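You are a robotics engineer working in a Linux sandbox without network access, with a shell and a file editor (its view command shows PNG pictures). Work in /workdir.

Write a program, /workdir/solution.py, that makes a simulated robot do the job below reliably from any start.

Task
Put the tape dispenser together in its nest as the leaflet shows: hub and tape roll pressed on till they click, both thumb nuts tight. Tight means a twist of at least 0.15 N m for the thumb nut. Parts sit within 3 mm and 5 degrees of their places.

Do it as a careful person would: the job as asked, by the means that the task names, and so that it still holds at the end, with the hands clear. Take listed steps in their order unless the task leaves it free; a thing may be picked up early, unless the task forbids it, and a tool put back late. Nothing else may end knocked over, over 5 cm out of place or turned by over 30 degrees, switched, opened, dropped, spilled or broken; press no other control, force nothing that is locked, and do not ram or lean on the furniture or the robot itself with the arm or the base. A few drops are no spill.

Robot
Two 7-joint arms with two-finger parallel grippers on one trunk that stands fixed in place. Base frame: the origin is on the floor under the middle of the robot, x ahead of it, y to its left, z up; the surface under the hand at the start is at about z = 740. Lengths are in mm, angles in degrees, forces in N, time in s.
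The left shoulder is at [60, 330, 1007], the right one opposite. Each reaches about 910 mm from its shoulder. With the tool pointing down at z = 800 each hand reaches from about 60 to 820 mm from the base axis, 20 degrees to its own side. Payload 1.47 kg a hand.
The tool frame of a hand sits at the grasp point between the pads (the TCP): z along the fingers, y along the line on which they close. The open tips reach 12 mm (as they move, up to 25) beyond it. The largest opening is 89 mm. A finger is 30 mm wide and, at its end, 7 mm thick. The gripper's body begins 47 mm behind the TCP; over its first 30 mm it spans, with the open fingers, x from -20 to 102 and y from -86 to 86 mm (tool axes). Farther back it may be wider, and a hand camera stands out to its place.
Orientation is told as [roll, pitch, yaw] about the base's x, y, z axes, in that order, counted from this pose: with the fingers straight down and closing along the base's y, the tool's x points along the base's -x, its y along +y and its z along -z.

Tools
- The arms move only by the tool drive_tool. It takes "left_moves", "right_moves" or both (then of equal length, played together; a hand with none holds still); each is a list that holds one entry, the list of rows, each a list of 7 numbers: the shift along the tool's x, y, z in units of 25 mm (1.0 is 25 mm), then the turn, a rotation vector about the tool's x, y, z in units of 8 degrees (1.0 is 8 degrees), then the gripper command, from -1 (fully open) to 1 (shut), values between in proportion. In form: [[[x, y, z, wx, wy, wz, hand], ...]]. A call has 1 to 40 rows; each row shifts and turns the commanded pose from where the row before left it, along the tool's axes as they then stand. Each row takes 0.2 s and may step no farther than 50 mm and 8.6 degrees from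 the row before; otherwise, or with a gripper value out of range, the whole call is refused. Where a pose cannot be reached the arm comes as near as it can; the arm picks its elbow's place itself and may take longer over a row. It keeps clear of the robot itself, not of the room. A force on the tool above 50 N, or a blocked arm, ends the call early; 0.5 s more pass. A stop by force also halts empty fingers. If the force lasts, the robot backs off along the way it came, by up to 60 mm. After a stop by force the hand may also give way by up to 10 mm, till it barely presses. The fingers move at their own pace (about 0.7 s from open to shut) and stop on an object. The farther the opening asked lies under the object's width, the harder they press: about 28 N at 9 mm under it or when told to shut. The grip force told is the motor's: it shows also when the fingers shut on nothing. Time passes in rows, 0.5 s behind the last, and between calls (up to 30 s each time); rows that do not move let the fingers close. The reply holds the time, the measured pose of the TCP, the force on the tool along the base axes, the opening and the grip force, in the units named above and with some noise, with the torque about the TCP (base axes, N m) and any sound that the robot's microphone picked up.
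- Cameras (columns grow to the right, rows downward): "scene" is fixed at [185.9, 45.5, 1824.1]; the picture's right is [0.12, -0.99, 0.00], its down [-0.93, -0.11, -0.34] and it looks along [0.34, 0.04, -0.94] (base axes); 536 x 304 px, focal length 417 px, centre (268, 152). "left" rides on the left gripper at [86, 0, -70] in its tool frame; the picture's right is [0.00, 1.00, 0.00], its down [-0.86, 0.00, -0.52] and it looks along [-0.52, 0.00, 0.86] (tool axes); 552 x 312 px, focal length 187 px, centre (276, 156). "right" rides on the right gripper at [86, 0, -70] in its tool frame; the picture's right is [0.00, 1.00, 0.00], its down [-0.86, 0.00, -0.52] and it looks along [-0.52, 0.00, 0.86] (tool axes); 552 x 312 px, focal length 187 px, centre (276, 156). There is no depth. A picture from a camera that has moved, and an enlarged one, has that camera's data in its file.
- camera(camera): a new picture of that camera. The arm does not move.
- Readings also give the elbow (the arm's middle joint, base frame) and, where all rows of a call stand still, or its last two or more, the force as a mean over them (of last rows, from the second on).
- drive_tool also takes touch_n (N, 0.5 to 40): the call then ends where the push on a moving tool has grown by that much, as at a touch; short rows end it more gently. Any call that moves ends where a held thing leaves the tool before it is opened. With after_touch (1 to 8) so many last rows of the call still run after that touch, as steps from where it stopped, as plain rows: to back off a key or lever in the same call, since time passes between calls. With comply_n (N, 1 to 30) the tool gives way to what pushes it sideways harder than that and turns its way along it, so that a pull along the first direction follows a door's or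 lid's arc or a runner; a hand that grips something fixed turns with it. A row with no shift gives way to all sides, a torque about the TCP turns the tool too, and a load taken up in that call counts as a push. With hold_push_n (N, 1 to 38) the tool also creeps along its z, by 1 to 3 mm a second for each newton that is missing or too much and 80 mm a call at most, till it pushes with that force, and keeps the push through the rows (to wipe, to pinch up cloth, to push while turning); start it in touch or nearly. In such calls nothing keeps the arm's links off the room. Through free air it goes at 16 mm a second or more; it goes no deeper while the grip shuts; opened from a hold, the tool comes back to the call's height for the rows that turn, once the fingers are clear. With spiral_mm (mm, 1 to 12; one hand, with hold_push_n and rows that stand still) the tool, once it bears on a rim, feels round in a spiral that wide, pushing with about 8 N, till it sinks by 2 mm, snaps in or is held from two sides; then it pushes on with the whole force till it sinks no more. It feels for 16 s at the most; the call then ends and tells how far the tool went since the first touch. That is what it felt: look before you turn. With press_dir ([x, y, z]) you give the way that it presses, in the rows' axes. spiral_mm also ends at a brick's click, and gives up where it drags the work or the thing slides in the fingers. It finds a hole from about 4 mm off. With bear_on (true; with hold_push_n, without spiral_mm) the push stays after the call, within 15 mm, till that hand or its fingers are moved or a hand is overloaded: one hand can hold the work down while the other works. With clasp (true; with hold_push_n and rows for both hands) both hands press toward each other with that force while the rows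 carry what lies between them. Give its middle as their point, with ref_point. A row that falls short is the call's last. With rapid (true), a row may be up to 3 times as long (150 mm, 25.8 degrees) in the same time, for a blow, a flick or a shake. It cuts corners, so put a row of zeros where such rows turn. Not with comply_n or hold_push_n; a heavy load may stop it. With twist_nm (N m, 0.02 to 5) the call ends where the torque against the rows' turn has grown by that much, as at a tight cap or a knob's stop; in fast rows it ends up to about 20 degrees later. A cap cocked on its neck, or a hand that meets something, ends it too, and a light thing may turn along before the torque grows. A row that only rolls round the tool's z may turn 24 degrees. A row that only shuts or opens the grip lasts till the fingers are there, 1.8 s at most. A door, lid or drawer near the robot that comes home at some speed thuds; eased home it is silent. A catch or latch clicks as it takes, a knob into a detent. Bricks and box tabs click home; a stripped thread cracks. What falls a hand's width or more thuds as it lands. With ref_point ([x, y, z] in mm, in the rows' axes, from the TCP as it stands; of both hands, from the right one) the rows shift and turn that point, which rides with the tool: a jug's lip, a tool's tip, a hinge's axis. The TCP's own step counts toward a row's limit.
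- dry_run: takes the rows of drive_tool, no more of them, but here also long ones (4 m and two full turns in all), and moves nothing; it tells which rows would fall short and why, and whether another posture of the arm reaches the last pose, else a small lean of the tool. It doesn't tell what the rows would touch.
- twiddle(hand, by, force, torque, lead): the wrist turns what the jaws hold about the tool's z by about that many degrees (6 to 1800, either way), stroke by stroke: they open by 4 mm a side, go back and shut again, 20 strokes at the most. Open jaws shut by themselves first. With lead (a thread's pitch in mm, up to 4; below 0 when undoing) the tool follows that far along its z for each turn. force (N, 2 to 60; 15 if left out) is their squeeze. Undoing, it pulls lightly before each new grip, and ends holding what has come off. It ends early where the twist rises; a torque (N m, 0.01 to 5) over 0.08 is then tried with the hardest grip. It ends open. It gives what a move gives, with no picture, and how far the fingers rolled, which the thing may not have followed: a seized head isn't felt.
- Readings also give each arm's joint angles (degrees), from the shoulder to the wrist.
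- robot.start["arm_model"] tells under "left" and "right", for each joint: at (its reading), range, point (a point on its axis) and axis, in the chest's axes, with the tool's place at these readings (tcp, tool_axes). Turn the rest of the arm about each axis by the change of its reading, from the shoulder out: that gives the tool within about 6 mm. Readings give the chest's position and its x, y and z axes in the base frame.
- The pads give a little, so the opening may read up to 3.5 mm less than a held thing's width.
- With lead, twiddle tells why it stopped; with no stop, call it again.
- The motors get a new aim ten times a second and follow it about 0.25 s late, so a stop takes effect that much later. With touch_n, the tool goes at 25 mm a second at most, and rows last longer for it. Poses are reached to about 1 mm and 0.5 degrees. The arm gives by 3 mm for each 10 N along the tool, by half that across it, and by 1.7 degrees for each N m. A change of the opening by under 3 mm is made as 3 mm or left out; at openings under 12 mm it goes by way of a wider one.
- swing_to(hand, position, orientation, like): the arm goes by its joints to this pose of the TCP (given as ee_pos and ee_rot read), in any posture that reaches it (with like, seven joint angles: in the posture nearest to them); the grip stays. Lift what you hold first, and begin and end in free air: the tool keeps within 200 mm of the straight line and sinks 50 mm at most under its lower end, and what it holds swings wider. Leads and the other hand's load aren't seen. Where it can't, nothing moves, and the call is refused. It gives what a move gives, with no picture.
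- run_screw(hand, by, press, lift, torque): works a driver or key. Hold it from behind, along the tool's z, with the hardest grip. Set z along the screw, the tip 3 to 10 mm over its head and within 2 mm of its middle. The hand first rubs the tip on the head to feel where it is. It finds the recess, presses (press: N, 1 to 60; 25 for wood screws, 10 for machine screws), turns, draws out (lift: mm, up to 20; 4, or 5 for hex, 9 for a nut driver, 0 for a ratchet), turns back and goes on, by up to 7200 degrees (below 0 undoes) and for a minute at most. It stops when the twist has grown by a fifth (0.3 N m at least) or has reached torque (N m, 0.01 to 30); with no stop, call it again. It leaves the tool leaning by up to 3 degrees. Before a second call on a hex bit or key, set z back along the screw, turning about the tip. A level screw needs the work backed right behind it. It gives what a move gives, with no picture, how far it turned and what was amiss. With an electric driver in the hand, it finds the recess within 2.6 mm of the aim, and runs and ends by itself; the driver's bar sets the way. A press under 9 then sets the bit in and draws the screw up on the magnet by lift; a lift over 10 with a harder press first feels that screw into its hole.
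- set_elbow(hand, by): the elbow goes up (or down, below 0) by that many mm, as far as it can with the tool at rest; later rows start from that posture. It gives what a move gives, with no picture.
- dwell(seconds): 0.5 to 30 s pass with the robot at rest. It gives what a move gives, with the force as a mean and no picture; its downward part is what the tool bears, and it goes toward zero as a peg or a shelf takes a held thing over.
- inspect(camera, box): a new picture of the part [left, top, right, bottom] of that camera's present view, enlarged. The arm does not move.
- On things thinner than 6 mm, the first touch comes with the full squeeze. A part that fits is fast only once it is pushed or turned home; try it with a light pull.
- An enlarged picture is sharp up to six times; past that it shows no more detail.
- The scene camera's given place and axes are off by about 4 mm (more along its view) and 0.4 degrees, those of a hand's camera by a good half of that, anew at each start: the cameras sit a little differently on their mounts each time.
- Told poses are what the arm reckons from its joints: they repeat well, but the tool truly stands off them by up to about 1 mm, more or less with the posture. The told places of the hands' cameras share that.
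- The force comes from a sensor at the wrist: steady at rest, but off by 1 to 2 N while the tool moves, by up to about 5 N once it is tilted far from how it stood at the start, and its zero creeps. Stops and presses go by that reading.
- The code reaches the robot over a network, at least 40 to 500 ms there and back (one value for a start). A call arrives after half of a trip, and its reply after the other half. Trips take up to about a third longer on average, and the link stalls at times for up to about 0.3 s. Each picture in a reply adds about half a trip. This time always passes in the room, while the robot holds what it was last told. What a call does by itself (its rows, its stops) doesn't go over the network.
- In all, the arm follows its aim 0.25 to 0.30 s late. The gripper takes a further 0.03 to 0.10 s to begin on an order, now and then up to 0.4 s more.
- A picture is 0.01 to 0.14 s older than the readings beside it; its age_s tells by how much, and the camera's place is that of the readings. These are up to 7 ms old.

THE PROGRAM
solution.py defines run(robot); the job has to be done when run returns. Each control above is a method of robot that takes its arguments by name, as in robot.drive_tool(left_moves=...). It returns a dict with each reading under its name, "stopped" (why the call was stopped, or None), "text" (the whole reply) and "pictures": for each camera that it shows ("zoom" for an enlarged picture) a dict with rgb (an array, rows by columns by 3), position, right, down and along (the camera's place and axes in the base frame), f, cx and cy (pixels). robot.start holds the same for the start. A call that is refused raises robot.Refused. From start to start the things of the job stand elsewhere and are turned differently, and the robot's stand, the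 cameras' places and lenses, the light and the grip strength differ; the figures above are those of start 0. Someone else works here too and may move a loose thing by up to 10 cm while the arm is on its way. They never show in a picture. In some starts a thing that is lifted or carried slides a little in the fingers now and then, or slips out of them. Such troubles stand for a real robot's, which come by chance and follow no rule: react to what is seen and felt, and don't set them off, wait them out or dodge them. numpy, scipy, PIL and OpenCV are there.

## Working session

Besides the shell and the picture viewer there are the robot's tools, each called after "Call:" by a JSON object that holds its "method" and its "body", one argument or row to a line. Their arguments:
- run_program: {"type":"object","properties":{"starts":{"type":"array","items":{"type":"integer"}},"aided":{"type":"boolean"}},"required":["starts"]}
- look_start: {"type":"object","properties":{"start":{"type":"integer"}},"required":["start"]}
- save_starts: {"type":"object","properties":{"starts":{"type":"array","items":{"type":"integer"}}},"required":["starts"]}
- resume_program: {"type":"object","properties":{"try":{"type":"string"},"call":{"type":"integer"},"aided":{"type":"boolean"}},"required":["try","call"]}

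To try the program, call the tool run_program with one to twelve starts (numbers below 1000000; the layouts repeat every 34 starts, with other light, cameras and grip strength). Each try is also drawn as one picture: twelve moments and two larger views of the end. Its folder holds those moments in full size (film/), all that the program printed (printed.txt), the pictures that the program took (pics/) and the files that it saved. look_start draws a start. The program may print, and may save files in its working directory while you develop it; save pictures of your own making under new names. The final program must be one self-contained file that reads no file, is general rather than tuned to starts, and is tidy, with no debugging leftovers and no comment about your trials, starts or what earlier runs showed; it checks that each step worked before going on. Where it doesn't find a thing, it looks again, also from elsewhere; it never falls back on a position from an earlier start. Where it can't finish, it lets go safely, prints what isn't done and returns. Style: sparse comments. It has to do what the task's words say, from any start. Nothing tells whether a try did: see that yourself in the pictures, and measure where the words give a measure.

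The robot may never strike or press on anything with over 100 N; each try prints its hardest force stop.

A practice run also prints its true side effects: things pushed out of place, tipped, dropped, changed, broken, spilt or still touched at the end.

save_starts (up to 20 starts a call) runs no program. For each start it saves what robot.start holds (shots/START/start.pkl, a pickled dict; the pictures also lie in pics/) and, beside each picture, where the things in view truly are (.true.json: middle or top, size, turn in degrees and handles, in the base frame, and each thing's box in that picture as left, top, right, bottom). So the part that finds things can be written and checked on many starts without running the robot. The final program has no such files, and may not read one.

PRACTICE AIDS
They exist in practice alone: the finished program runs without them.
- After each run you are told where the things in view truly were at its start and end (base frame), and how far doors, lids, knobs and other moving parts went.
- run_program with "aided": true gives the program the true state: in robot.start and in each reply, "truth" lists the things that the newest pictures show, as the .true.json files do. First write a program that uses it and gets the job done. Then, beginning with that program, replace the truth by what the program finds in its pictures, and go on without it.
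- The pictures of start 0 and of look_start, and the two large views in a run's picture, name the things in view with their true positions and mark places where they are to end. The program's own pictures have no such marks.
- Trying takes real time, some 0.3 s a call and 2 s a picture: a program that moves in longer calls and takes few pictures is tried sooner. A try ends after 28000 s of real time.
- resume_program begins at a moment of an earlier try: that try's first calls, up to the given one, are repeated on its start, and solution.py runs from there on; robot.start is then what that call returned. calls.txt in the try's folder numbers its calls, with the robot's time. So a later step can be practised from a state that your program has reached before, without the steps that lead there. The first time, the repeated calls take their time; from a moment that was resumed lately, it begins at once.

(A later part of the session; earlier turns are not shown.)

```bash
cd /workdir && cat src/e_job.py src/z_dev.py
```

```text
# ---------------------------------------------------------------- the job

Grip = namedtuple("Grip", "point along width play")
Plan = namedtuple("Plan", "cost arm grip hold opening start goal")


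def cover_grip(angle):
    return Grip((*arc(53.8, angle, angle, 1, COVER_AXIS)[0], 41), angle + 90, 4.7, 5)


# Where the fingertips take each part, the heading of the held faces, their distance and the room to let go.
GRIPS = {FRAME: [Grip((-75.2, 22.5, 33), 51, 5.9, 8)],
         HUB: [Grip((0, 0, 18), 0, 19.5, 8)],
         TAPE: [Grip((0, side * 42, 30), 0, 15, 8) for side in (1, -1)],
         SLEEVE: [Grip((0, 0, 30), 0, 13, 5)],
         ROLLER: [Grip((0, 0, 28), 0, 28, 6)],
         COVER: [cover_grip(angle) for angle in (80, 95, 65, 105, 50)],
         PLATE: [Grip((*RIB_MIDDLE, 5), RIB_HEADING, 12, 8), Grip((*RIB_MIDDLE, 5), RIB_HEADING + 90, 30, 6)],
         NUT: [Grip((0, 0, 2.5), 0, 23, 4)]}
# Each part with its seat in the frame, in the leaflet's order.
STEPS = [(FRAME, (0, 0, 0)), (HUB, (0, 0, 5.7)), (TAPE, (0, 0, 7.7)), (SLEEVE, (*PIN, 5.7)), (ROLLER, (*STUD_A, 5.7)),
         (COVER, (*np.negative(COVER_AXIS), 5.7)), (PLATE, (*np.subtract(STUD_A, PLATE_HOLES[0]), 57)),
         (NUT, (*STUD_A, 60.5)), (NUT, (*STUD_B, 60.5))]
# How far over its seat a part meets its post, and how far over it the fingers let it go.
ENTRY = {FRAME: 5, HUB: 35.5, TAPE: 36, SLEEVE: 49.5, ROLLER: 67.5, COVER: 67.5, PLATE: 16, NUT: 12.5}
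RELEASE = {FRAME: 0, HUB: 2, TAPE: 7, SLEEVE: 0, ROLLER: 0, COVER: 10, PLATE: 0, NUT: 7}
CLEAR_Z = TABLE_Z + 12 + STUD_TOP + 15
TIGHT = 0.18
GOOD_MATCH = 0.5


class Thing:
    def __init__(self, kind, seat=None):
        self.kind, self.seat, self.pose, self.fitted = kind, seat, None, False

    @property
    def middle(self):
        return apply(self.pose, self.kind.middle)

    @property
    def corners(self):
        return apply(self.pose, self.kind.body.corners)


class Job:
    def __init__(self, robot):
        self.robot = robot
        self.arms = [Arm(robot, "left"), Arm(robot, "right")]
        self.parts = [Thing(kind, pose(seat)) for kind, seat in STEPS]
        self.nest, self.frame = Thing(NEST), self.parts[0]
        self.things = [self.nest, Thing(REST), *self.parts]
        self.leaflet = np.zeros((0, 3))

    def seat(self, thing):
        return (self.nest.pose @ FRAME_IN_NEST if thing is self.frame else self.frame.pose) @ thing.seat

    def covers(self, *without):
        return [(t.pose, t.kind.body) for t in self.parts if t.fitted and t not in without]

    # ------------------------------------------------------------ getting about

    @staticmethod
    def aloft(T, gap=OPEN, load=None):
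        """T, raised till the hand and the points it carries pass over everything."""
        low = min(lowest(T, gap), np.inf if load is None else apply(T, load)[:, 2].min())
        return raised(T, max(CLEAR_Z - low, 0))

    def travel(self, arm, T):
        """Goes to T over everything on the table, turning the hand well in front of the leaflet."""
        for other in self.arms:
            if other is not arm and T is not arm.home and not np.allclose(other.aim, other.home, atol=5):
                self.travel(other, other.home)
        load = apply(arm.held, arm.load.kind.body.corners) if arm.load else None
        ends = [self.aloft(E, arm.gap, load) for E in (arm.aim, T)]
        limit = self.leaflet[:, 0].min(initial=850) - 90
        turning = np.linalg.norm(turn_vector(T[:3, :3].T @ arm.aim[:3, :3])) > 30
        inner = [pose((min(limit - E[0, 3], 0) * turning, 0, 0)) @ E for E in ends]
        route = [arm.aim, ends[0], *inner, ends[1], T]
        arm.move(*[B for A, B in zip(route, route[1:-1]) if not (same(A, B) or same(B, T))], T)
        if not arm.load and abs(arm.joints[2]) > 25:
            arm.swing(T)

    # ------------------------------------------------------------ looking

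    def scan(self, arm, x, y, height=390):
        """A view straight down on the table from over (x, y)."""
        T = pointing_down((x, y, TABLE_Z + height), 0, 15) @ pose(-arm.eye[:3, 3])
        self.travel(arm, T)
        return arm.look(apply(T @ arm.eye, [(0, -72, 100), (0, 8, 100)]))

    def spot(self, views):
        """Updates the loose things that show in the views."""
        loose = [thing for thing in self.things if not thing.fitted]
        found = [(quality, kind, T, view.camera[:3, 3]) for kind in KINDS if any(t.kind is kind for t in loose)
                 for view in views for quality, T in detect(view, kind) if quality > GOOD_MATCH]
        known = [thing for thing in self.things if thing.fitted]
        for quality, kind, T, eye in sorted(found, key=lambda f: -f[0]):
            points = apply(T, kind.patch.corners[::4])
            if any(t.kind.body.hit(apply(inv(t.pose), eye), apply(inv(t.pose), points), 1.3).mean() > 0.6
                   for t in known if t.kind.colour != "wood" or kind.colour == "wood"):
                continue
            middle = apply(T, kind.middle)
            if np.linalg.norm(self.leaflet[:, :2] - middle[:2], axis=1).min(initial=99) < 6 or abs(middle[1]) > 640:
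                continue
            moves = [(25 if t.pose is None else np.linalg.norm(t.middle - middle), k)
                     for k, t in enumerate(loose) if t.kind is kind]
            if moves and (min(moves)[0] <= 25 or (quality > 0.7 and min(moves)[0] < 130)):
                known.append(loose.pop(min(moves)[1]))
                known[-1].pose = T
                note("spot", kind.name, quality, T)

    def survey(self):
        """Finds the nest, the leaflet and the parts, and how each camera sits."""
        views = [self.scan(arm, x, y * arm.sign) for arm in self.arms
                 for x, y in ((410, 300), (590, 300), (750, 300), (720 if arm.sign > 0 else 450, 0))]
        self.leaflet = find_leaflet(views)
        views.append(self.scan(self.arms[1], 600, 0))
        quality, nest = max((f for view in views for f in detect(view, NEST)), key=lambda f: f[0], default=(0, 0))
        if quality < GOOD_MATCH:
            raise Trouble("the nest was not found")
        self.nest.pose, self.nest.fitted = nest, True
        for arm in self.arms[::-1]:
            away, close = self.nest.middle - arm.shoulder, []
            x, y, _ = self.nest.middle - unit(away * (1, 1, 0)) * max(np.hypot(*away[:2]) - 650, 0)
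            for roll, height in ((90, 250), (90, 150), (0, 150), (-90, 150), (-90, 250)):
                self.travel(arm, pointing_down((x, y, TABLE_Z + height), heading(away) + roll))
                close.append(arm.look(self.nest.corners))
            self.nest.pose = calibrate(arm.mount, self.nest.pose, close)
            note("calibrated", arm.side, arm.mount, self.nest.pose)
        self.spot(views)
        note("survey", self.leaflet.min(0, initial=9999), self.leaflet.max(0, initial=0), views=views, items=[(t.pose, t.kind) for t in self.things if t.pose is not None])

    def search(self, thing, near):
        """Looks for a thing from one place after another, starting nearest to where it was."""
        places = [(x, y) for x in (400, 520, 640, 760) for y in (-400, -200, 0, 200, 400)]
        for x, y in sorted(places, key=lambda p: np.hypot(*(p - near[:2]))):
            view = self.scan(self.arms[int(y < 0 or (y == 0 and near[1] < 0))], x, y, 330)
            self.spot([view])
            note("search", thing.kind.name, x, y, views=[view], items=[(t.pose, t.kind) for t in self.things if t.pose is not None])
            if thing.pose is not None:
                return
        raise Lost(f"the {thing.kind.name} was not found")

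    def sight(self, thing, plan):
        """Measures a part from over its grasp. Tells whether the plan still holds."""
        arm, kind = plan.arm, thing.kind
        over = self.aloft(plan.start @ plan.hold)
        aside = pose(-60 * unit(over[:3, 0] * (1, 1, 0))) @ over
        if not self.rate(arm, aside, OPEN, self.leaflet, 10):
            aside = pose(-50 * unit((over[:3, 3] - arm.shoulder) * (1, 1, 0))) @ over
        views = []
        for T in (aside, over):
            self.travel(arm, T)
            views.append(arm.look(thing.corners))
        wide = arm.look()
        tilt = 8 if kind is PLATE or lean(plan.start) > 1 else 0
        T, match = fit(kind.marks, plan.start, views, (6, 6, 4 if tilt else 1.5, tilt, tilt, 5 if kind.turns else 0),
                       4, tries=grid((8, 0.8), (8, 0.8), (3, 1.5)))
        note("sight", kind.name, T, inv(plan.start) @ T, match, views=views + [wide], items=[(T, kind)])
        if match.min() < GOOD_MATCH:
            thing.pose = None
        self.spot([wide])
        if match.min() < GOOD_MATCH:
            return False
        thing.pose = T
        return bool(self.rate(arm, T @ plan.hold, plan.opening, self.obstacles(thing, thing.middle)))

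    def in_hand(self, arm):
        """Measures how the held part lies in the fingers."""
        kind = arm.load.kind
        if arm.gap < 2:
            raise Trouble(f"the {kind.name} slipped out")
        view = arm.look(apply(arm.tool @ arm.held, kind.body.corners))
        T, (match,) = fit(kind.marks, arm.tool @ arm.held, [view], (0.6, 1, 2, 0.5, 1.5, 1), 2,
                          arm.tool @ pose((0, 0, 17)), grid(0, (1.5, 0.75), (9, 0.6), 0, (8, 2)))
        note("in hand", pose((0, 0, -17)) @ inv(arm.tool) @ T @ inv(arm.held) @ pose((0, 0, 17)), match, arm.gap, views=[view], items=[(T, kind)], held=arm.held, tool=arm.tool)
        arm.held = inv(arm.tool) @ T

    def sight_seat(self, thing, arm):
        """Measures, from where the hand is now, the nest and the frame in it."""
        covers = self.covers(self.frame) + ([(arm.tool @ arm.held, thing.kind.body)] if arm.load else [])
        view = arm.look(self.nest.corners, covers + self.covers())
        nest, (match,) = fit(NEST.marks, self.nest.pose, [view], (1, 1, 0, 0, 0, 0.2))
        note("nest", inv(self.nest.pose) @ nest, match)
        if match > GOOD_MATCH:
            self.nest.pose = nest
        if not self.frame.fitted:
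            return
        view.covers[1:], T = covers, self.nest.pose @ FRAME_IN_NEST
        T, match = fit(NESTED_FRAME_MARKS, T, [view], (0.5, 0.5, 0, 0, 0, 0.3), 1, T @ pose(FRAME.middle),
                       grid((1, 0.5), (1, 0.5)))
        note("frame", inv(self.nest.pose @ FRAME_IN_NEST) @ T, match, views=[view], items=[(T, FRAME)])
        self.frame.pose = T

    # ------------------------------------------------------------ planning

    def obstacles(self, without, near):
        points = np.vstack([self.leaflet] + [apply(t.pose, t.kind.body.points) for t in self.things
                                             if t is not without and t.pose is not None])
        distance = np.linalg.norm(points[:, :2] - near[:2], axis=1)
        return points[distance < 130 + 0.5 * (points[:, 2] - TABLE_Z)]

    @staticmethod
    def holds(kind):
        """Ways to hold a part, as (cost, grip, tool pose in the part's frame), the cheapest first."""
        found = []
        for rank, grip in enumerate(GRIPS[kind]):
            for yaw, tilt in product((0, 180) if kind.turns else (0,), (0, 10, -10, 20, -20, 28, 36)):
                low = 15 * np.sin(np.radians(tilt))
                T = pointing_down(grip.point, grip.along + yaw, tilt) @ pose((low, 0, -tip_reach(grip.width)))
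                found.append((abs(tilt) + 2 * rank * bool(kind.turns), grip, raised(T, abs(low) - low ** 2 / 15)))
        return sorted(found, key=lambda hold: hold[0])

    @staticmethod
    def spins(kind, T):
        return [T] if kind.turns else [T @ flat_pose(0, 0, 0, yaw) for yaw in range(0, 360, 15)]

    @staticmethod
    def rate(arm, T, gap, points, least=0.5, lift=0):
        """The cost of having the hand at T and `lift` over it, or None where it can't be."""
        if not (arm.reaches(T) and arm.reaches(raised(T, lift))):
            return None
        room = clearance(T, gap, points[points[:, 2] > lowest(T, gap) - 10])
        return (arm.roll(T) / 100) ** 2 + 12 / min(room + 1, 10) if room > least else None

    def plan(self, thing, start, goals):
        """The cheapest way to take the part from `start` to one of the goals, or None."""
        kind, best = thing.kind, None
        here = self.obstacles(thing, start[:3, 3])
        there = [self.obstacles(thing, goal[:3, 3]) for goal in goals]

        def ways(arm, hold, place, gap, points):
            return [(cost, gap, T) for T in self.spins(kind, place)
                    if (cost := self.rate(arm, T @ hold, gap, points, 0.5, CLEAR_Z - T[2, 3]))]

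        for (cost, grip, hold), arm in product(self.holds(kind), self.arms):
            if best and best.cost < cost + 2.4:
                break
            picks = [(c + extra, gap, T) for extra, spare in ((0, 18), (3, 7))
                     for c, gap, T in ways(arm, hold, start, grip.width + spare, here)]
            puts = picks and [way for goal, points in zip(goals, there)
                              for way in ways(arm, hold, goal, grip.width + grip.play, points)]
            if puts:
                pick, put = (min(options, key=lambda way: way[0]) for options in (picks, puts))
                if not best or cost + pick[0] + put[0] < best.cost:
                    best = Plan(cost + pick[0] + put[0], arm, grip, hold, pick[1], pick[2], put[2])
        return best

    def relay(self, thing, goal):
        """A plan that sets the part down on a free spot from which it can go to its goal."""
        kind = thing.kind
        places = [np.array([x, y, TABLE_Z]) for x in range(380, 740, 30) for y in range(-360, 361, 30)]
        tried = 0
        for place in sorted(places, key=lambda p: np.hypot(p[0] - 450, p[1])):
            near = self.obstacles(thing, place)
            if np.linalg.norm(near[:, :2] - place[:2], axis=1).min(initial=200) < max(kind.radius + 10, 40):
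                continue
            for yaw in range(0, kind.turns or 1, 45):
                T = flat_pose(*place, yaw) @ pose(-kind.middle * (1, 1, 0))
                first = self.plan(thing, thing.pose, [T])
                second = first and self.plan(thing, T, [goal])
                if second and second.cost < 25:
                    return first
            tried += 1
            if tried > 12:
                break
        return None

    # ------------------------------------------------------------ handling

    def pick(self, thing, plan):
        arm, kind = plan.arm, thing.kind
        grasp = thing.pose @ plan.hold
        way = thing.pose[:3, 2] * (kind.height - plan.grip.point[2] + 8)
        arm.asked_gap = plan.opening
        arm.settle(pose(way) @ grasp)
        if not arm.feel(-way):
            short = np.linalg.norm(arm.tool[:3, 3] - grasp[:3, 3])
            if short > 3:
                raise Trouble(f"the fingers met something at the {kind.name}")
            arm.move(raised(arm.aim, 0.7))
        arm.jaws(0)
        if abs(arm.gap - plan.grip.width) > 2.5:
            arm.jaws(plan.opening)
            raise Trouble(f"the fingers missed the {kind.name}")
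        x, _, z = (inv(arm.tool) @ grasp)[:3, 3]
        arm.load, arm.held, arm.heard = thing, pose((x, 0, z)) @ inv(plan.hold), ""
        note("closed", arm.gap, inv(arm.tool) @ grasp)
        arm.move(pose(12 * unit(way)) @ arm.aim, stride=8)

    def carry(self, arm, goal):
        """Takes the held part over a goal and looks how it lies in the fingers."""
        self.travel(arm, self.aloft(goal @ inv(arm.held), arm.gap, apply(arm.held, arm.load.kind.body.corners)))
        self.in_hand(arm)

    def let_go(self, arm, play):
        if arm.load:
            arm.load.pose = arm.tool @ arm.held
            arm.jaws(arm.gap + play)
        arm.load = None
        arm.withdraw(UP * max(CLEAR_Z - lowest(arm.tool, arm.gap), 0))
        arm.jaws(OPEN)

    def set_down(self, plan):
        arm = plan.arm
        self.carry(arm, plan.goal)
        arm.settle(raised(plan.goal, 8) @ inv(arm.held))
        arm.feel(-12 * UP, 3, 1.5)
        self.let_go(arm, plan.grip.play + 6)

    def insert(self, thing, plan):
        arm, kind = plan.arm, thing.kind
        spin = pose(R=(inv(self.seat(thing)) @ plan.goal)[:3, :3])

        def tool_at(height):
            return raised(self.seat(thing) @ spin, height) @ inv(arm.held)

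        def height():
            return (arm.tool @ arm.held)[2, 3] - self.seat(thing)[2, 3]

        self.carry(arm, plan.goal)
        end = RELEASE[kind] - (0 if kind is TAPE else 2)
        for attempt in range(4):
            arm.move(tool_at(ENTRY[kind] + 15))
            self.sight_seat(thing, arm)
            self.in_hand(arm)
            arm.settle(tool_at(ENTRY[kind] + 2.5))
            for force in (4, 8):
                arm.feel(UP * (end - height()), force, 2.5)
                note("down", inv(self.seat(thing) @ spin) @ arm.tool @ arm.held, arm.force)
                if not RELEASE[kind] + 3 < height() < ENTRY[kind] - 3:
                    break
            if height() > RELEASE[kind] + 3 and attempt:
                arm.play([arm.aim] * 10, hold_push_n=8, spiral_mm=4, press_dir=(-arm.tool[2, :3]).tolist())
                arm.aim = arm.tool
                note("spiral", inv(self.seat(thing) @ spin) @ arm.tool @ arm.held, arm.force)
            if height() < RELEASE[kind] + 3 or (kind in (HUB, TAPE) and height() < 20):
                return self.let_go(arm, plan.grip.play)
            arm.withdraw(UP * (ENTRY[kind] + 8 - height()))
        raise Trouble(f"the {kind.name} does not go on")

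    def confirm(self, thing, arm):
        """Looks whether the part lies at its seat, or just over it where it has yet to be driven home."""
        kind, seat = thing.kind, self.seat(thing)
        thing.pose = seat
        view = arm.look(thing.corners, self.covers(self.frame))
        marks = NESTED_FRAME_MARKS if kind is FRAME else kind.marks
        pivot = seat @ pose((*COVER_EYE, 0)) if kind is COVER else seat
        T, (match,) = fit(marks, seat, [view], (0.5, 0.5, 4, 0.2, 0.2, 3 if kind.turns else 0), 3, pivot,
                          grid((1, 1), (1, 1), (20, 1), 0, 0, (6, 1.5) if kind is COVER else 0))
        note("confirm", inv(seat) @ T, match, views=[view], items=[(T, kind)])
        thing.fitted = True
        if kind is FRAME:
            thing.pose = flat_pose(*T[:2, 3], seat[2, 3], heading(T[:, 0]))

    def bring(self, thing):
        """One pick of the part, which takes it to its seat or to a spot on the way there."""
        goal = raised(self.seat(thing), RELEASE[thing.kind])
        plan = self.plan(thing, thing.pose, [goal])
        relay = (not plan or plan.cost > 33) and self.relay(thing, goal)
        plan = relay or plan
        if not plan:
            raise Lost(f"no hand can take the {thing.kind.name}")
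        note("plan", thing.kind.name, "relay" if relay else "", plan.cost, plan.arm.side, plan.grip.along, 180 - lean(plan.hold), plan.opening, plan.goal)
        if not self.sight(thing, plan):
            return
        self.pick(thing, plan)
        if relay:
            self.set_down(plan)
        else:
            self.insert(thing, plan)
            self.confirm(thing, plan.arm)

    # ------------------------------------------------------------ driving home

    def stances(self, thing, tip, gap, step=15):
        """For each arm and heading, the cost and the pose of an upright hand with its fingertips at `tip`."""
        points = self.obstacles(thing, tip)
        for arm in self.arms:
            ahead = heading(tip - arm.shoulder)
            poses = [pointing_down(tip + tip_reach(gap) * UP, ahead + roll) for roll in range(-135, 136, step)]
            yield arm, [(self.rate(arm, T, gap, points, 1, 40), T) for T in poses]

    def press_home(self, thing):
        kind = thing.kind
        gap = 0 if kind is HUB else OPEN
        top = apply(thing.pose, UP * kind.height)
        options = [(cost + np.linalg.norm(T - arm.aim) / 100, arm, T)
                   for arm, rated in self.stances(thing, top, gap) for cost, T in rated if cost]
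        _, arm, T = min(options, key=lambda option: option[0])

        def clicked():
            return any(sound in a.heard for a in self.arms for sound in ("snap", "click"))

        self.travel(arm, self.aloft(T))
        arm.jaws(gap)
        arm.settle(raised(T, 24))
        if arm.feel(-32 * UP, 4, 3):
            raise Trouble(f"the {kind.name} is not where it was put")
        note("top", arm.tool[2, 3] - T[2, 3])
        arm.press(clicked)
        note("pressed", clicked(), arm.tool[2, 3] - T[2, 3])
        self.let_go(arm, 0)
        if not clicked():
            raise Trouble(f"the {kind.name} has not clicked")

    def tighten(self, nut):
        """Runs the nut down in strokes that keep the fingers clear of the plate's rib, till it is tight."""
        grip = GRIPS[NUT][0]
        gap = grip.width + grip.play
        arcs = [(arm, [T for _, T in run]) for arm, rated in self.stances(nut, apply(nut.pose, 4 * UP), gap, 3)
                for free, run in groupby(rated, lambda r: bool(r[0])) if free]
        arm, arc_poses = max(arcs, key=lambda a: min(len(a[1]), 49) - abs(a[0].roll(a[1][len(a[1]) // 2])) / 100
                             - np.linalg.norm(a[1][0] - a[0].aim) / 200)
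        middle, stroke = arc_poses[len(arc_poses) // 2], min(3 * (len(arc_poses) - 1), 144)
        self.travel(arm, self.aloft(middle))
        view = arm.look(apply(raised(nut.pose, 4), NUT.body.corners))
        T, match = fit(NUT.marks, raised(nut.pose, 6), [view], (0.5, 0.5, 3, 0, 0, 0), tries=grid((1, 0.5), (1, 0.5), (8, 0.5)))
        note("nut", stroke, inv(nut.pose) @ T, match, views=[view], items=[(T, NUT)])
        first, turned, seated = middle @ flat_pose(0, 0, 0, -stroke / 2), 0, 0

        def twist(angle, step, torque):
            """One stroke. Tells whether it met that torque."""
            nonlocal first, turned
            unloaded = arm.force
            arm.jaws(0)
            free = arm.play([arm.aim @ flat_pose(0, 0, a / 360, a) for a in steps(0, angle, step)], twist_nm=torque)
            angle = turn_vector(first[:3, :3].T @ arm.tool[:3, :3])[2]
            turned += angle
            note("stroke", turned, angle, free, arm.force - unloaded, arm.torque, arm.gap, arm.heard)
            first = pose(0.1 * free * np.clip(arm.force - unloaded, -3, 3) * (1, 1, 0)) @ first
            arm.jaws(gap)
            arm.play([raised(first, max(6 - turned / 360, 0)) @ flat_pose(0, 0, 0, a) for a in steps(angle, 0, 22)])
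            return not free

        arm.asked_gap = gap + 2
        arm.settle(raised(first, 20))
        if not arm.feel(-14 * UP):
            raise Trouble("the fingers met something at the thumb nut")
        while turned < 8 * 360 and seated < 3:
            if twist(stroke, 23 if turned < 5 * 360 else 6, 0.12):
                seated += 1
                for _ in range(3):
                    twist(14, 2, 0.35)
                if twist(30, 2, TIGHT):
                    return self.let_go(arm, 0)
        raise Trouble("the thumb nut does not get tight")

    def cover_angle(self, cover, arm):
        """How far the cover, which swings freely on its stud, stands out from its place."""
        seat = self.seat(cover)
        above = apply(seat, (0, 0, 150))
        self.travel(arm, pointing_down(above, heading(above - arm.shoulder)) @ pose((-50, 0, 0)))
        view = arm.look(apply(seat, COVER.body.corners), self.covers(self.frame, cover))
        T, (match,) = fit([(face(50, COVER_WALL), PLAIN)], seat, [view], (0.3, 0.3, 0.3, 0, 0, 4), 1,
                          seat @ pose((*COVER_EYE, 0)), grid(0, 0, 0, 0, 0, (8, 0.4)))
        note("cover", inv(seat) @ T, match, views=[view], shapes=[(T, face(50, COVER_WALL).source)])
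        return heading((inv(seat) @ T)[:, 0])

    def align_cover(self, cover):
        """Nudges the cover into place: inward by its back, outward by its free end."""
        arm, extra = min(self.arms, key=lambda a: np.linalg.norm(a.tool[:3, 3] - cover.middle)), [0, 0]
        angle = self.cover_angle(cover, arm)
        for _ in range(4):
            if abs(angle) < 1.2:
                return
            inward, seat = int(angle > 0), self.seat(cover)
            spot = seat @ flat_pose(*COVER_AXIS, 41, 45 if inward else 23.5)
            tip, way, lever = ((63.2, 0, 0), -spot[:3, 0], 1.04) if inward else ((58.4, -15, 0), spot[:3, 1], 1.36)
            T = min((pointing_down(apply(spot, tip) + tip_reach(0) * UP, heading(spot[:3, 1]) + yaw) for yaw in (0, 180)),
                    key=lambda T: abs(arm.roll(T)))
            run_up = lever * abs(angle) + 4
            arm.asked_gap = 0
            self.travel(arm, self.aloft(pose(-run_up * way) @ T, 0))
            arm.settle(pose(14 * UP - run_up * way) @ T)
            if arm.feel(-14 * UP):
                arm.feel((run_up + extra[inward]) * way, 8, 1)
                note("nudge", inv(T) @ arm.tool, arm.force)
                arm.withdraw(-3 * way)
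            self.let_go(arm, 0)
            angle = self.cover_angle(cover, arm)
            extra[inward] += np.clip(lever * angle * (2 * inward - 1), -2, 2)
        raise Trouble("the palm cover stands askew")

    # ------------------------------------------------------------ the whole

    def install(self, thing):
        near = self.nest.middle
        for _ in range(6):
            try:
                if thing.pose is None:
                    self.search(thing, near)
                near = thing.middle
                if not thing.fitted:
                    self.bring(thing)
                if thing.fitted:
                    if thing.kind in (HUB, TAPE):
                        self.press_home(thing)
                    elif thing.kind is COVER:
                        self.align_cover(thing)
                    elif thing.kind is NUT:
                        self.tighten(thing)
                    for arm in self.arms:
                        arm.heard = ""
                    return
            except Trouble as trouble:
                note("TROUBLE", trouble)
                for arm in self.arms:
                    if arm.load:
                        near = arm.tool[:3, 3]
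                    self.let_go(arm, 8)
                if not thing.fitted:
                    thing.pose = None
        raise Lost(f"the {thing.kind.name} could not be fitted")

    def do(self):
        for arm in self.arms:
            y = arm.sign * np.clip(arm.sign * arm.tool[1, 3], 300, 450)
            arm.move(pose((400, y, TABLE_Z + 320), arm.tool[:3, :3]))
        for arm in self.arms:
            arm.swing(arm.home)
        self.survey()
        for thing in self.parts:
            self.install(thing)
        for arm in self.arms:
            self.travel(arm, arm.home)


def run(robot):
    Job(robot).do()


import pickle as _pk, traceback as _tb, time as _time
_LOG, _NOTES, _TRUTH = [], [], {}
def _fmt(x):
    if isinstance(x, np.ndarray) and x.shape == (4, 4):
        return '<%.1f %.1f %.1f|%.1f %.1f %.1f>' % (*x[:3, 3], *Rotation.from_matrix(x[:3, :3]).as_euler('xyz', degrees=True))
    if isinstance(x, (np.ndarray, list, tuple)): return '[' + ' '.join(_fmt(y) for y in x) + ']'
    if isinstance(x, (float, np.floating)): return '%.2f' % x
    return str(x)
_init = View.__init__
def _init2(self, picture, *a, **k):
    _init(self, picture, *a, **k); self.picture = picture
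View.__init__ = _init2
def note(*a, views=None, items=(), **k):
    _LOG.append('# ' + ' '.join(_fmt(x) for x in a) + (' @%d' % len(_NOTES) if views else ''))
    if views:
        _NOTES.append(dict(tag=a[0], views=[(v.picture, v.mount.copy(), [(T, s.source) for T, s in v.covers]) for v in views],
                           items=[(T, kind.name) for T, kind in items], **k))
class _Spy:
    def __init__(s, r): s.r, s.start, s.Refused, s.n = r, r.start, r.Refused, 0
    def __getattr__(s, name):
        def call(**k):
            s.n += 1
            a = ' '.join('%s=%s' % (q, len(v[0]) if q.endswith('moves') else _fmt(v)) for q, v in k.items())
            try: r = getattr(s.r, name)(**k)
            except s.Refused as e:
                _LOG.append('%d %s %s REFUSED %s' % (s.n, name, a, e)); raise
            h = k.get('hand') or k.get('camera') or ('left' if 'left_moves' in k else 'right')
            keys = set(r)
            extra = [l for l in r['text'].splitlines() if not l.startswith(('left joints allow', 'right joints allow', 'left_', 'right_', 't:', 'chest', 'truth', 'stops so far'))]
            extra = ['TOUCH' if 'changed by as much as was asked' in l else l for l in extra]
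            _LOG.append('%d %s %s -> t=%s %s | %s' % (s.n, name, a, r.get('t'), ' '.join(str(r.get(h + '_' + q)).replace(' ', '') for q in ('ee_pos', 'ee_rot', 'contact_force', 'wrist_torque', 'finger_gap', 'joint angles')) if name not in ('inspect', 'camera') else '', ' / '.join(extra) if name not in ('inspect', 'camera') else ''))
            for t in r.get('truth') or []:
                key = (t['name'], tuple(t['centre']), t['tilt'], t['yaw'])
                if key not in _TRUTH:
                    _TRUTH[key] = 1; _LOG.append('  truth %s %s tilt %s yaw %s' % key)
            return r
        return call
_run = run
def run(robot):
    t0 = _time.process_time()
    try: _run(_Spy(robot))
    except Exception:
        _LOG.append(_tb.format_exc()); print(_LOG[-1][-500:])
    _LOG.append('# cpu %.0f' % (_time.process_time() - t0))
    open('log.txt', 'w').write('\n'.join(_LOG) + '\n'); _pk.dump(_NOTES, open('notes.pkl', 'wb'))
```

```bash
cd /workdir && ./build.sh && ls dev runs && cat dev/ed.py dev/sum.py dev/lg.sh dev/show.py dev/cases.py dev/drop_hook.py dev/lib.py
```

```text
dev:
a.png
a_geo_old.py
b.png
ba.py
base.py
c.png
cal4.pkl
cases.py
d.png
d1.py
drop_hook.py
ed.py
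exp_head.py
f1.py
layouts.pkl
lg.sh
lib.py
m0.png
m1.png
m2.png
mont.py
nuts.py
ortho.py
rings.py
show.py
sum.py
t1.py
t2.py
t3.py
t4.py
t5.py
t6.py
tab.py

runs:
002_start1
004_start4
005_start4
006_start4
007_start4
008_start34
008_start35
008_start36
008_start37
008_start38
008_start39
008_start40
008_start41
008_start42
008_start43
008_start44
008_start45
009_start4
010_start38
011_start38
012_start38
013_start38
014_start38
015_start38
016_start38
017_start35
017_start36
018_start35
019_start34
019_start37
019_start39
019_start40
019_start41
019_start42
019_start43
019_start44
019_start45
019_start46
019_start47
019_start48
020_start49
020_start50
020_start51
020_start52
020_start53
020_start54
020_start55
020_start56
def sub(path, a, b, new):
    path='/workdir/src/'+path; s=open(path).read(); assert s.count(a)==1,(a,s.count(a)); i=s.index(a); j=s.index(b,i+1) if b else len(s); open(path,'w').write(s[:i]+new+s[j:])
def rep(path,a,b):
    path='/workdir/src/'+path; s=open(path).read(); assert s.count(a)==1,(a,s.count(a)); open(path,'w').write(s.replace(a,b))
A,B,C,D,E,Z='a_geo.py','b_parts.py','c_vision.py','d_arm.py','e_job.py','z_dev.py'
import re,sys,glob
for f in sorted(sum([glob.glob(f'/workdir/runs/{a}*/log.txt') for a in sys.argv[1:]],[]),key=lambda f:(f[14:17],int(f[23:-8]))):
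    out=''
    for l in open(f):
        a=l.split()
        if l.startswith('# plan'):
            m=re.match(r'# plan (.*?) (relay|flip|) ([\d.]+) (\w+) \S+ ([\d.]+)',l); out+=' '+m[1].split()[-1].upper()+('*' if m[2] else '')+m[4][0]+('%.0f'%float(m[5]) if float(m[5])>1 else '')
        elif l.startswith('# TROUBLE'): out+=' !'+re.sub(r'the |; the comm.*|.* arm was stopped: stopped in row \d+ \(\w+ hand\): ','',l[10:].strip())+'!'
        elif l.startswith('# search'): out+='?'
        elif l.startswith('# down'): out+='.'
        elif l.startswith('# spiral'): out+='@'
        elif l.startswith('# cover'): out+='(%s)'%re.search(r'(\S+)>',l)[1]
        elif l.startswith('# stroke') and a[4]=='False': out+=' %.0f'%float(a[2])
        elif l.startswith('# in hand'):
            v=[float(x) for x in re.findall(r'-?[\d.]+',l)[:7]]
            if abs(v[2])>2.2 or abs(v[4])>2 or v[6]<0.6: out+='[z%.0f p%.0f m%.1f]'%(v[2],v[4],v[6])
        elif l.startswith('# confirm'):
            v=[float(x) for x in re.findall(r'-?[\d.]+',l)[:7]]
            if v[6]<0.6: out+='[conf%.2f]'%v[6]
        elif re.match(r'\S*(Error|Lost|Trouble|Refused)',l): out+=' ###'+l.strip()[:90]
        if 'heard' in l and 'snap' not in l and l[0]!='#': out+='<%s>'%re.search(r'heard: (\w+)',l)[1]
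        if 'passed its limit' in l and l[0]!='#': out+='<FORCE>'
    print(f[14:-8].replace('_start',':'),out)
#!/bin/sh
# usage: lg.sh run pattern
grep -hE "$2" /workdir/runs/$1*/log.txt | sed 's/drive_tool //; s/_moves//' | sed -E 's/ \[[^ ]*\] \| / | /; s/-0\.0([ |>])/0\1/g; s/([ |<])0\.0([ |>])/\10\2/g' | cut -c1-${3:-200}
from lib import *
KN={k.name:k for k in KINDS}
def load(run):
    N=pickle.load(open(glob.glob(f'/workdir/runs/{run}*/notes.pkl')[0] if '_' not in run else f'/workdir/runs/{run}/notes.pkl','rb'))
    return N
def mk(v): return View(v[0],v[1],[(T,Shape(*s)) for T,s in v[2]])
if __name__=='__main__':
    N=load(sys.argv[1]); ims=[]
    for i in sys.argv[2].split(','):
        n=N[int(i)]
        for v in n['views']:
            v=mk(v); ims.append(draw(v,[(T,m[0]) for T,k in n['items'] for m in KN[k].marks]+[(T,Shape(*s)) for T,s in n.get('shapes',[])],k=1,step=.7 if n['tag']=='post' else 2,gain=float(sys.argv[3]) if len(sys.argv)>3 else 1))
    mont(ims,min(3,len(ims)),'/workdir/dev/a.png')
from show import *
import re
def cases(prefixes):
    """drop cases: (run, kind, truth list at that time, search notes)"""
    out=[]
    for f in sorted(sum([glob.glob(f'/workdir/runs/{p}*/log.txt') for p in prefixes],[])):
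        run=f.split('/')[3]; N=load(run); cur=None
        for l in open(f):
            if l.startswith('# plan'):
                kind=KN[re.match(r'# plan (.*?) (relay|) [\d.]+ ',l)[1]]; cur=None
            if l.startswith('# TROUBLE') and ('DROPPED' in l or 'left the tool' in l):
                cur=dict(run=run,kind=kind,notes=[],truth=last.get(kind)); out.append(cur)
            if l.startswith('Lost'): cur=None
            if l.startswith('# survey'): last={}
            m=re.match(r'  truth (.*) \((.*), (.*), (.*)\) tilt (\d+) yaw (.*)',l)
            if m and m[1] in TN and 'last' in dir():
                last[TN[m[1]]]=tuple(int(float(x)) for x in m.groups()[1:])
                if cur and TN[m[1]] is kind: cur['truth']=last[kind]
            if cur and l.startswith('# search'): cur['notes'].append(N[int(l.split('@')[1])])
    return out
if __name__=='__main__':
    ims=[]
    for i,c in enumerate(cases(sys.argv[1:])):
        t=c['truth']; print(i,c['run'][-2:],c['kind'].name.split()[-1],*t[2:4],end=' | ')
        if len(c['notes'])<2 and t[3]<3: continue
        vs=[mk(n['views'][0]) for n in c['notes']]
        v=min(vs,key=lambda v:np.abs((v.project(np.array(t[:3]))-v.size/2)/v.size).max())
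        u=v.project(np.array(t[:3])); im=cv2.getRectSubPix(np.clip(v.rgb*1.2,0,255).astype(np.uint8),(150,150),tuple(map(float,u)))
        cv2.putText(im,str(i),(2,14),0,.5,(255,255,255)); ims.append(im)
    mont(ims,9,'/workdir/dev/a.png')

_DROP = dict(done=set(), rng=None)
_play = Arm.play
def _play2(self, poses, **options):
    if _DROP['rng'] is None:
        _DROP['rng'] = np.random.default_rng(int(self.f * 1000 + self.eye[0, 3] * 1e5) % 100000)
    rng = _DROP['rng']
    if self.load and not options and len(poses) > 9 and id(self.load) not in _DROP['done']:
        _DROP['done'].add(id(self.load))
        if rng.random() < DROP_P.get(self.load.kind.name.split()[-1], 0):
            k = int(rng.integers(2, len(poses) - 1)); rows = []
            for i, T in enumerate(poses[:k + 3]):
                step, self.aim = inv(self.aim) @ T, T
                rows.append(np.r_[step[:3, 3] / 25, turn_vector(step[:3, :3]) / 8, 1 - 2 * (self.gap + 6) * (i >= k) / OPEN])
            self.read(self.robot.drive_tool(**{f"{self.side}_moves": [np.array(rows).tolist()]}))
            if self.stopped: self.aim = self.tool
            self.jaws(0)
            self.stopped = 'DROPPED'
            return False
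    return _play(self, poses, **options)
Arm.play = _play2
Job.tighten = lambda self, nut: None
Job.align_cover = lambda self, nut: None
_install = Job.install
def _install2(self, thing):
    try: _install(self, thing)
    except Lost as e:
        _LOG.append('Lost: %s' % e)
        if thing.kind in (FRAME, HUB): raise
Job.install = _install2
import glob,pickle,sys,time
for _f in sorted(glob.glob('/workdir/src/[a-y]_*.py')): exec(compile(open(_f).read(),_f,'exec'))
from mont import mont
np.set_printoptions(precision=2,suppress=True,linewidth=170)
TN={'dispenser frame':FRAME,'guide sleeve':SLEEVE,'rubber roller':ROLLER,'palm cover':COVER,'side plate':PLATE,'roll hub':HUB,'spare tape roll':TAPE,'thumb nut':NUT,'plate rest':REST}
def draw(view,items,k=2,step=1.5,gain=1):
    im=cv2.resize(np.clip(view.rgb*gain,0,255).astype(np.uint8),None,fx=k,fy=k,interpolation=cv2.INTER_CUBIC)
    for T,sh in items:
        P=apply(T,sh.outline(apply(inv(T),view.camera[:3,3]),step)[0])
        ok=view.shows(P)
        for (u,v),o in zip((view.project(P)+.5)*k,ok):
            if 0<=u<im.shape[1] and 0<=v<im.shape[0]: im[int(v),int(u)]=(255,255,255) if o else (255,0,255)
    return im
```

View /workdir/start0/pics/000_scene.png

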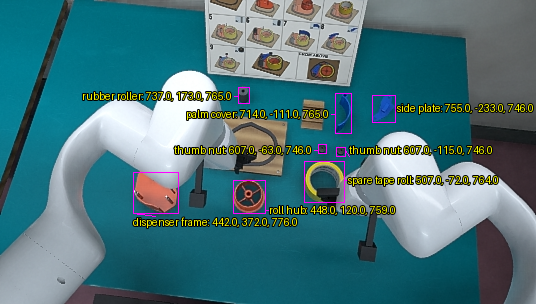

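```bash
cd /workdir/dev && python cases.py 020 && echo && grep -h -B3 "left the tool\|slipped" ../runs/008*/log.txt ../runs/019*/log.txt | grep -v truth | cut -c1-170 | head -40
```

```text
0 49 frame 791 12 | 1 50 roll 764 0 | 2 50 sleeve 747 90 | 3 50 roller 754 90 | 4 50 cover 757 90 | 5 50 plate 746 0 | 6 50 nut 746 0 | 7 50 nut 758 0 | 8 51 roll 764 0 | 9 51 sleeve 759 90 | 10 51 roller 754 90 | 11 51 cover 758 90 | 12 51 plate 775 90 | 13 51 nut 746 0 | 14 51 nut 758 0 | 15 52 sleeve 747 90 | 16 52 roller 754 90 | 17 52 cover 758 90 | 18 52 plate 791 90 | 19 52 nut 758 0 | 20 52 nut 746 180 | 21 53 hub 766 9 | 22 53 sleeve 765 0 | 23 53 roller 754 90 | 24 53 cover 758 90 | 25 53 plate 746 0 | 26 53 nut 746 180 | 27 53 nut 746 0 | 28 53 nut 814 0 | 29 54 sleeve 747 90 | 30 54 cover 757 90 | 31 54 plate 746 0 | 32 54 nut 809 38 | 33 54 nut 746 180 | 34 55 sleeve 777 0 | 35 55 roller 754 90 | 36 55 cover 751 90 | 37 55 plate 746 0 | 38 55 nut 812 40 | 39 55 nut 758 0 | 40 56 hub 759 0 | 41 56 roll 788 35 | 42 56 sleeve 747 90 | 43 56 roller 765 0 | 44 56 cover 758 90 | 45 56 plate 803 1 | 46 56 nut 770 128 | 47 56 nut 6 180 | 
# closed 14.10 <-0.6 -0.1 -1.2|-0.2 -0.3 0.0>
139 drive_tool right_moves=5 -> t=243.1 [576.0,-346.1,807.3] [-0.2,0.4,-180.0] [-0.1,-0.1,-2.0] [-0.03,0.0,0.0] 14.1 [16.1,22.4,-18.8,117.5,11.0,41.4,-9.6] | 
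140 drive_tool right_moves=14 -> t=245.5 [590.4,-210.2,893.2] [0.0,0.0,-167.5] [-0.2,-0.3,-0.4] [0.04,-0.01,0.0] 0.0 [24.4,18.6,-12.9,106.1,4.9,55.9,-3.1] | heard: thud /
# TROUBLE the right arm was stopped: stopped in row 8 (right hand): the held thing left the tool; the commanded pose is now the measured one
--
# closed 12.50 <0.2 -0.2 -2.4|0.3 0.3 -0.3>
193 drive_tool left_moves=5 -> t=297.4 [735.7,240.9,804.6] [0.3,-0.3,164.7] [0.4,0.0,-0.6] [0.0,0.04,0.0] 12.5 [10.2,53.6,-4.6,63.7,4.4,63.3,-9.9] | 
194 drive_tool left_moves=13 -> t=300.1 [556.1,78.1,891.2] [0.1,0.1,151.0] [0.4,-0.4,-0.6] [0.05,0.04,0.0] 0.0 [25.5,20.5,1.5,103.1,-0.6,56.2,-1.7] | stopped in row 11 (l
# TROUBLE the left arm was stopped: stopped in row 11 (left hand): the held thing left the tool; the commanded pose is now the measured onegrep: ../runs/008*/log.txt: No such file or directory
```

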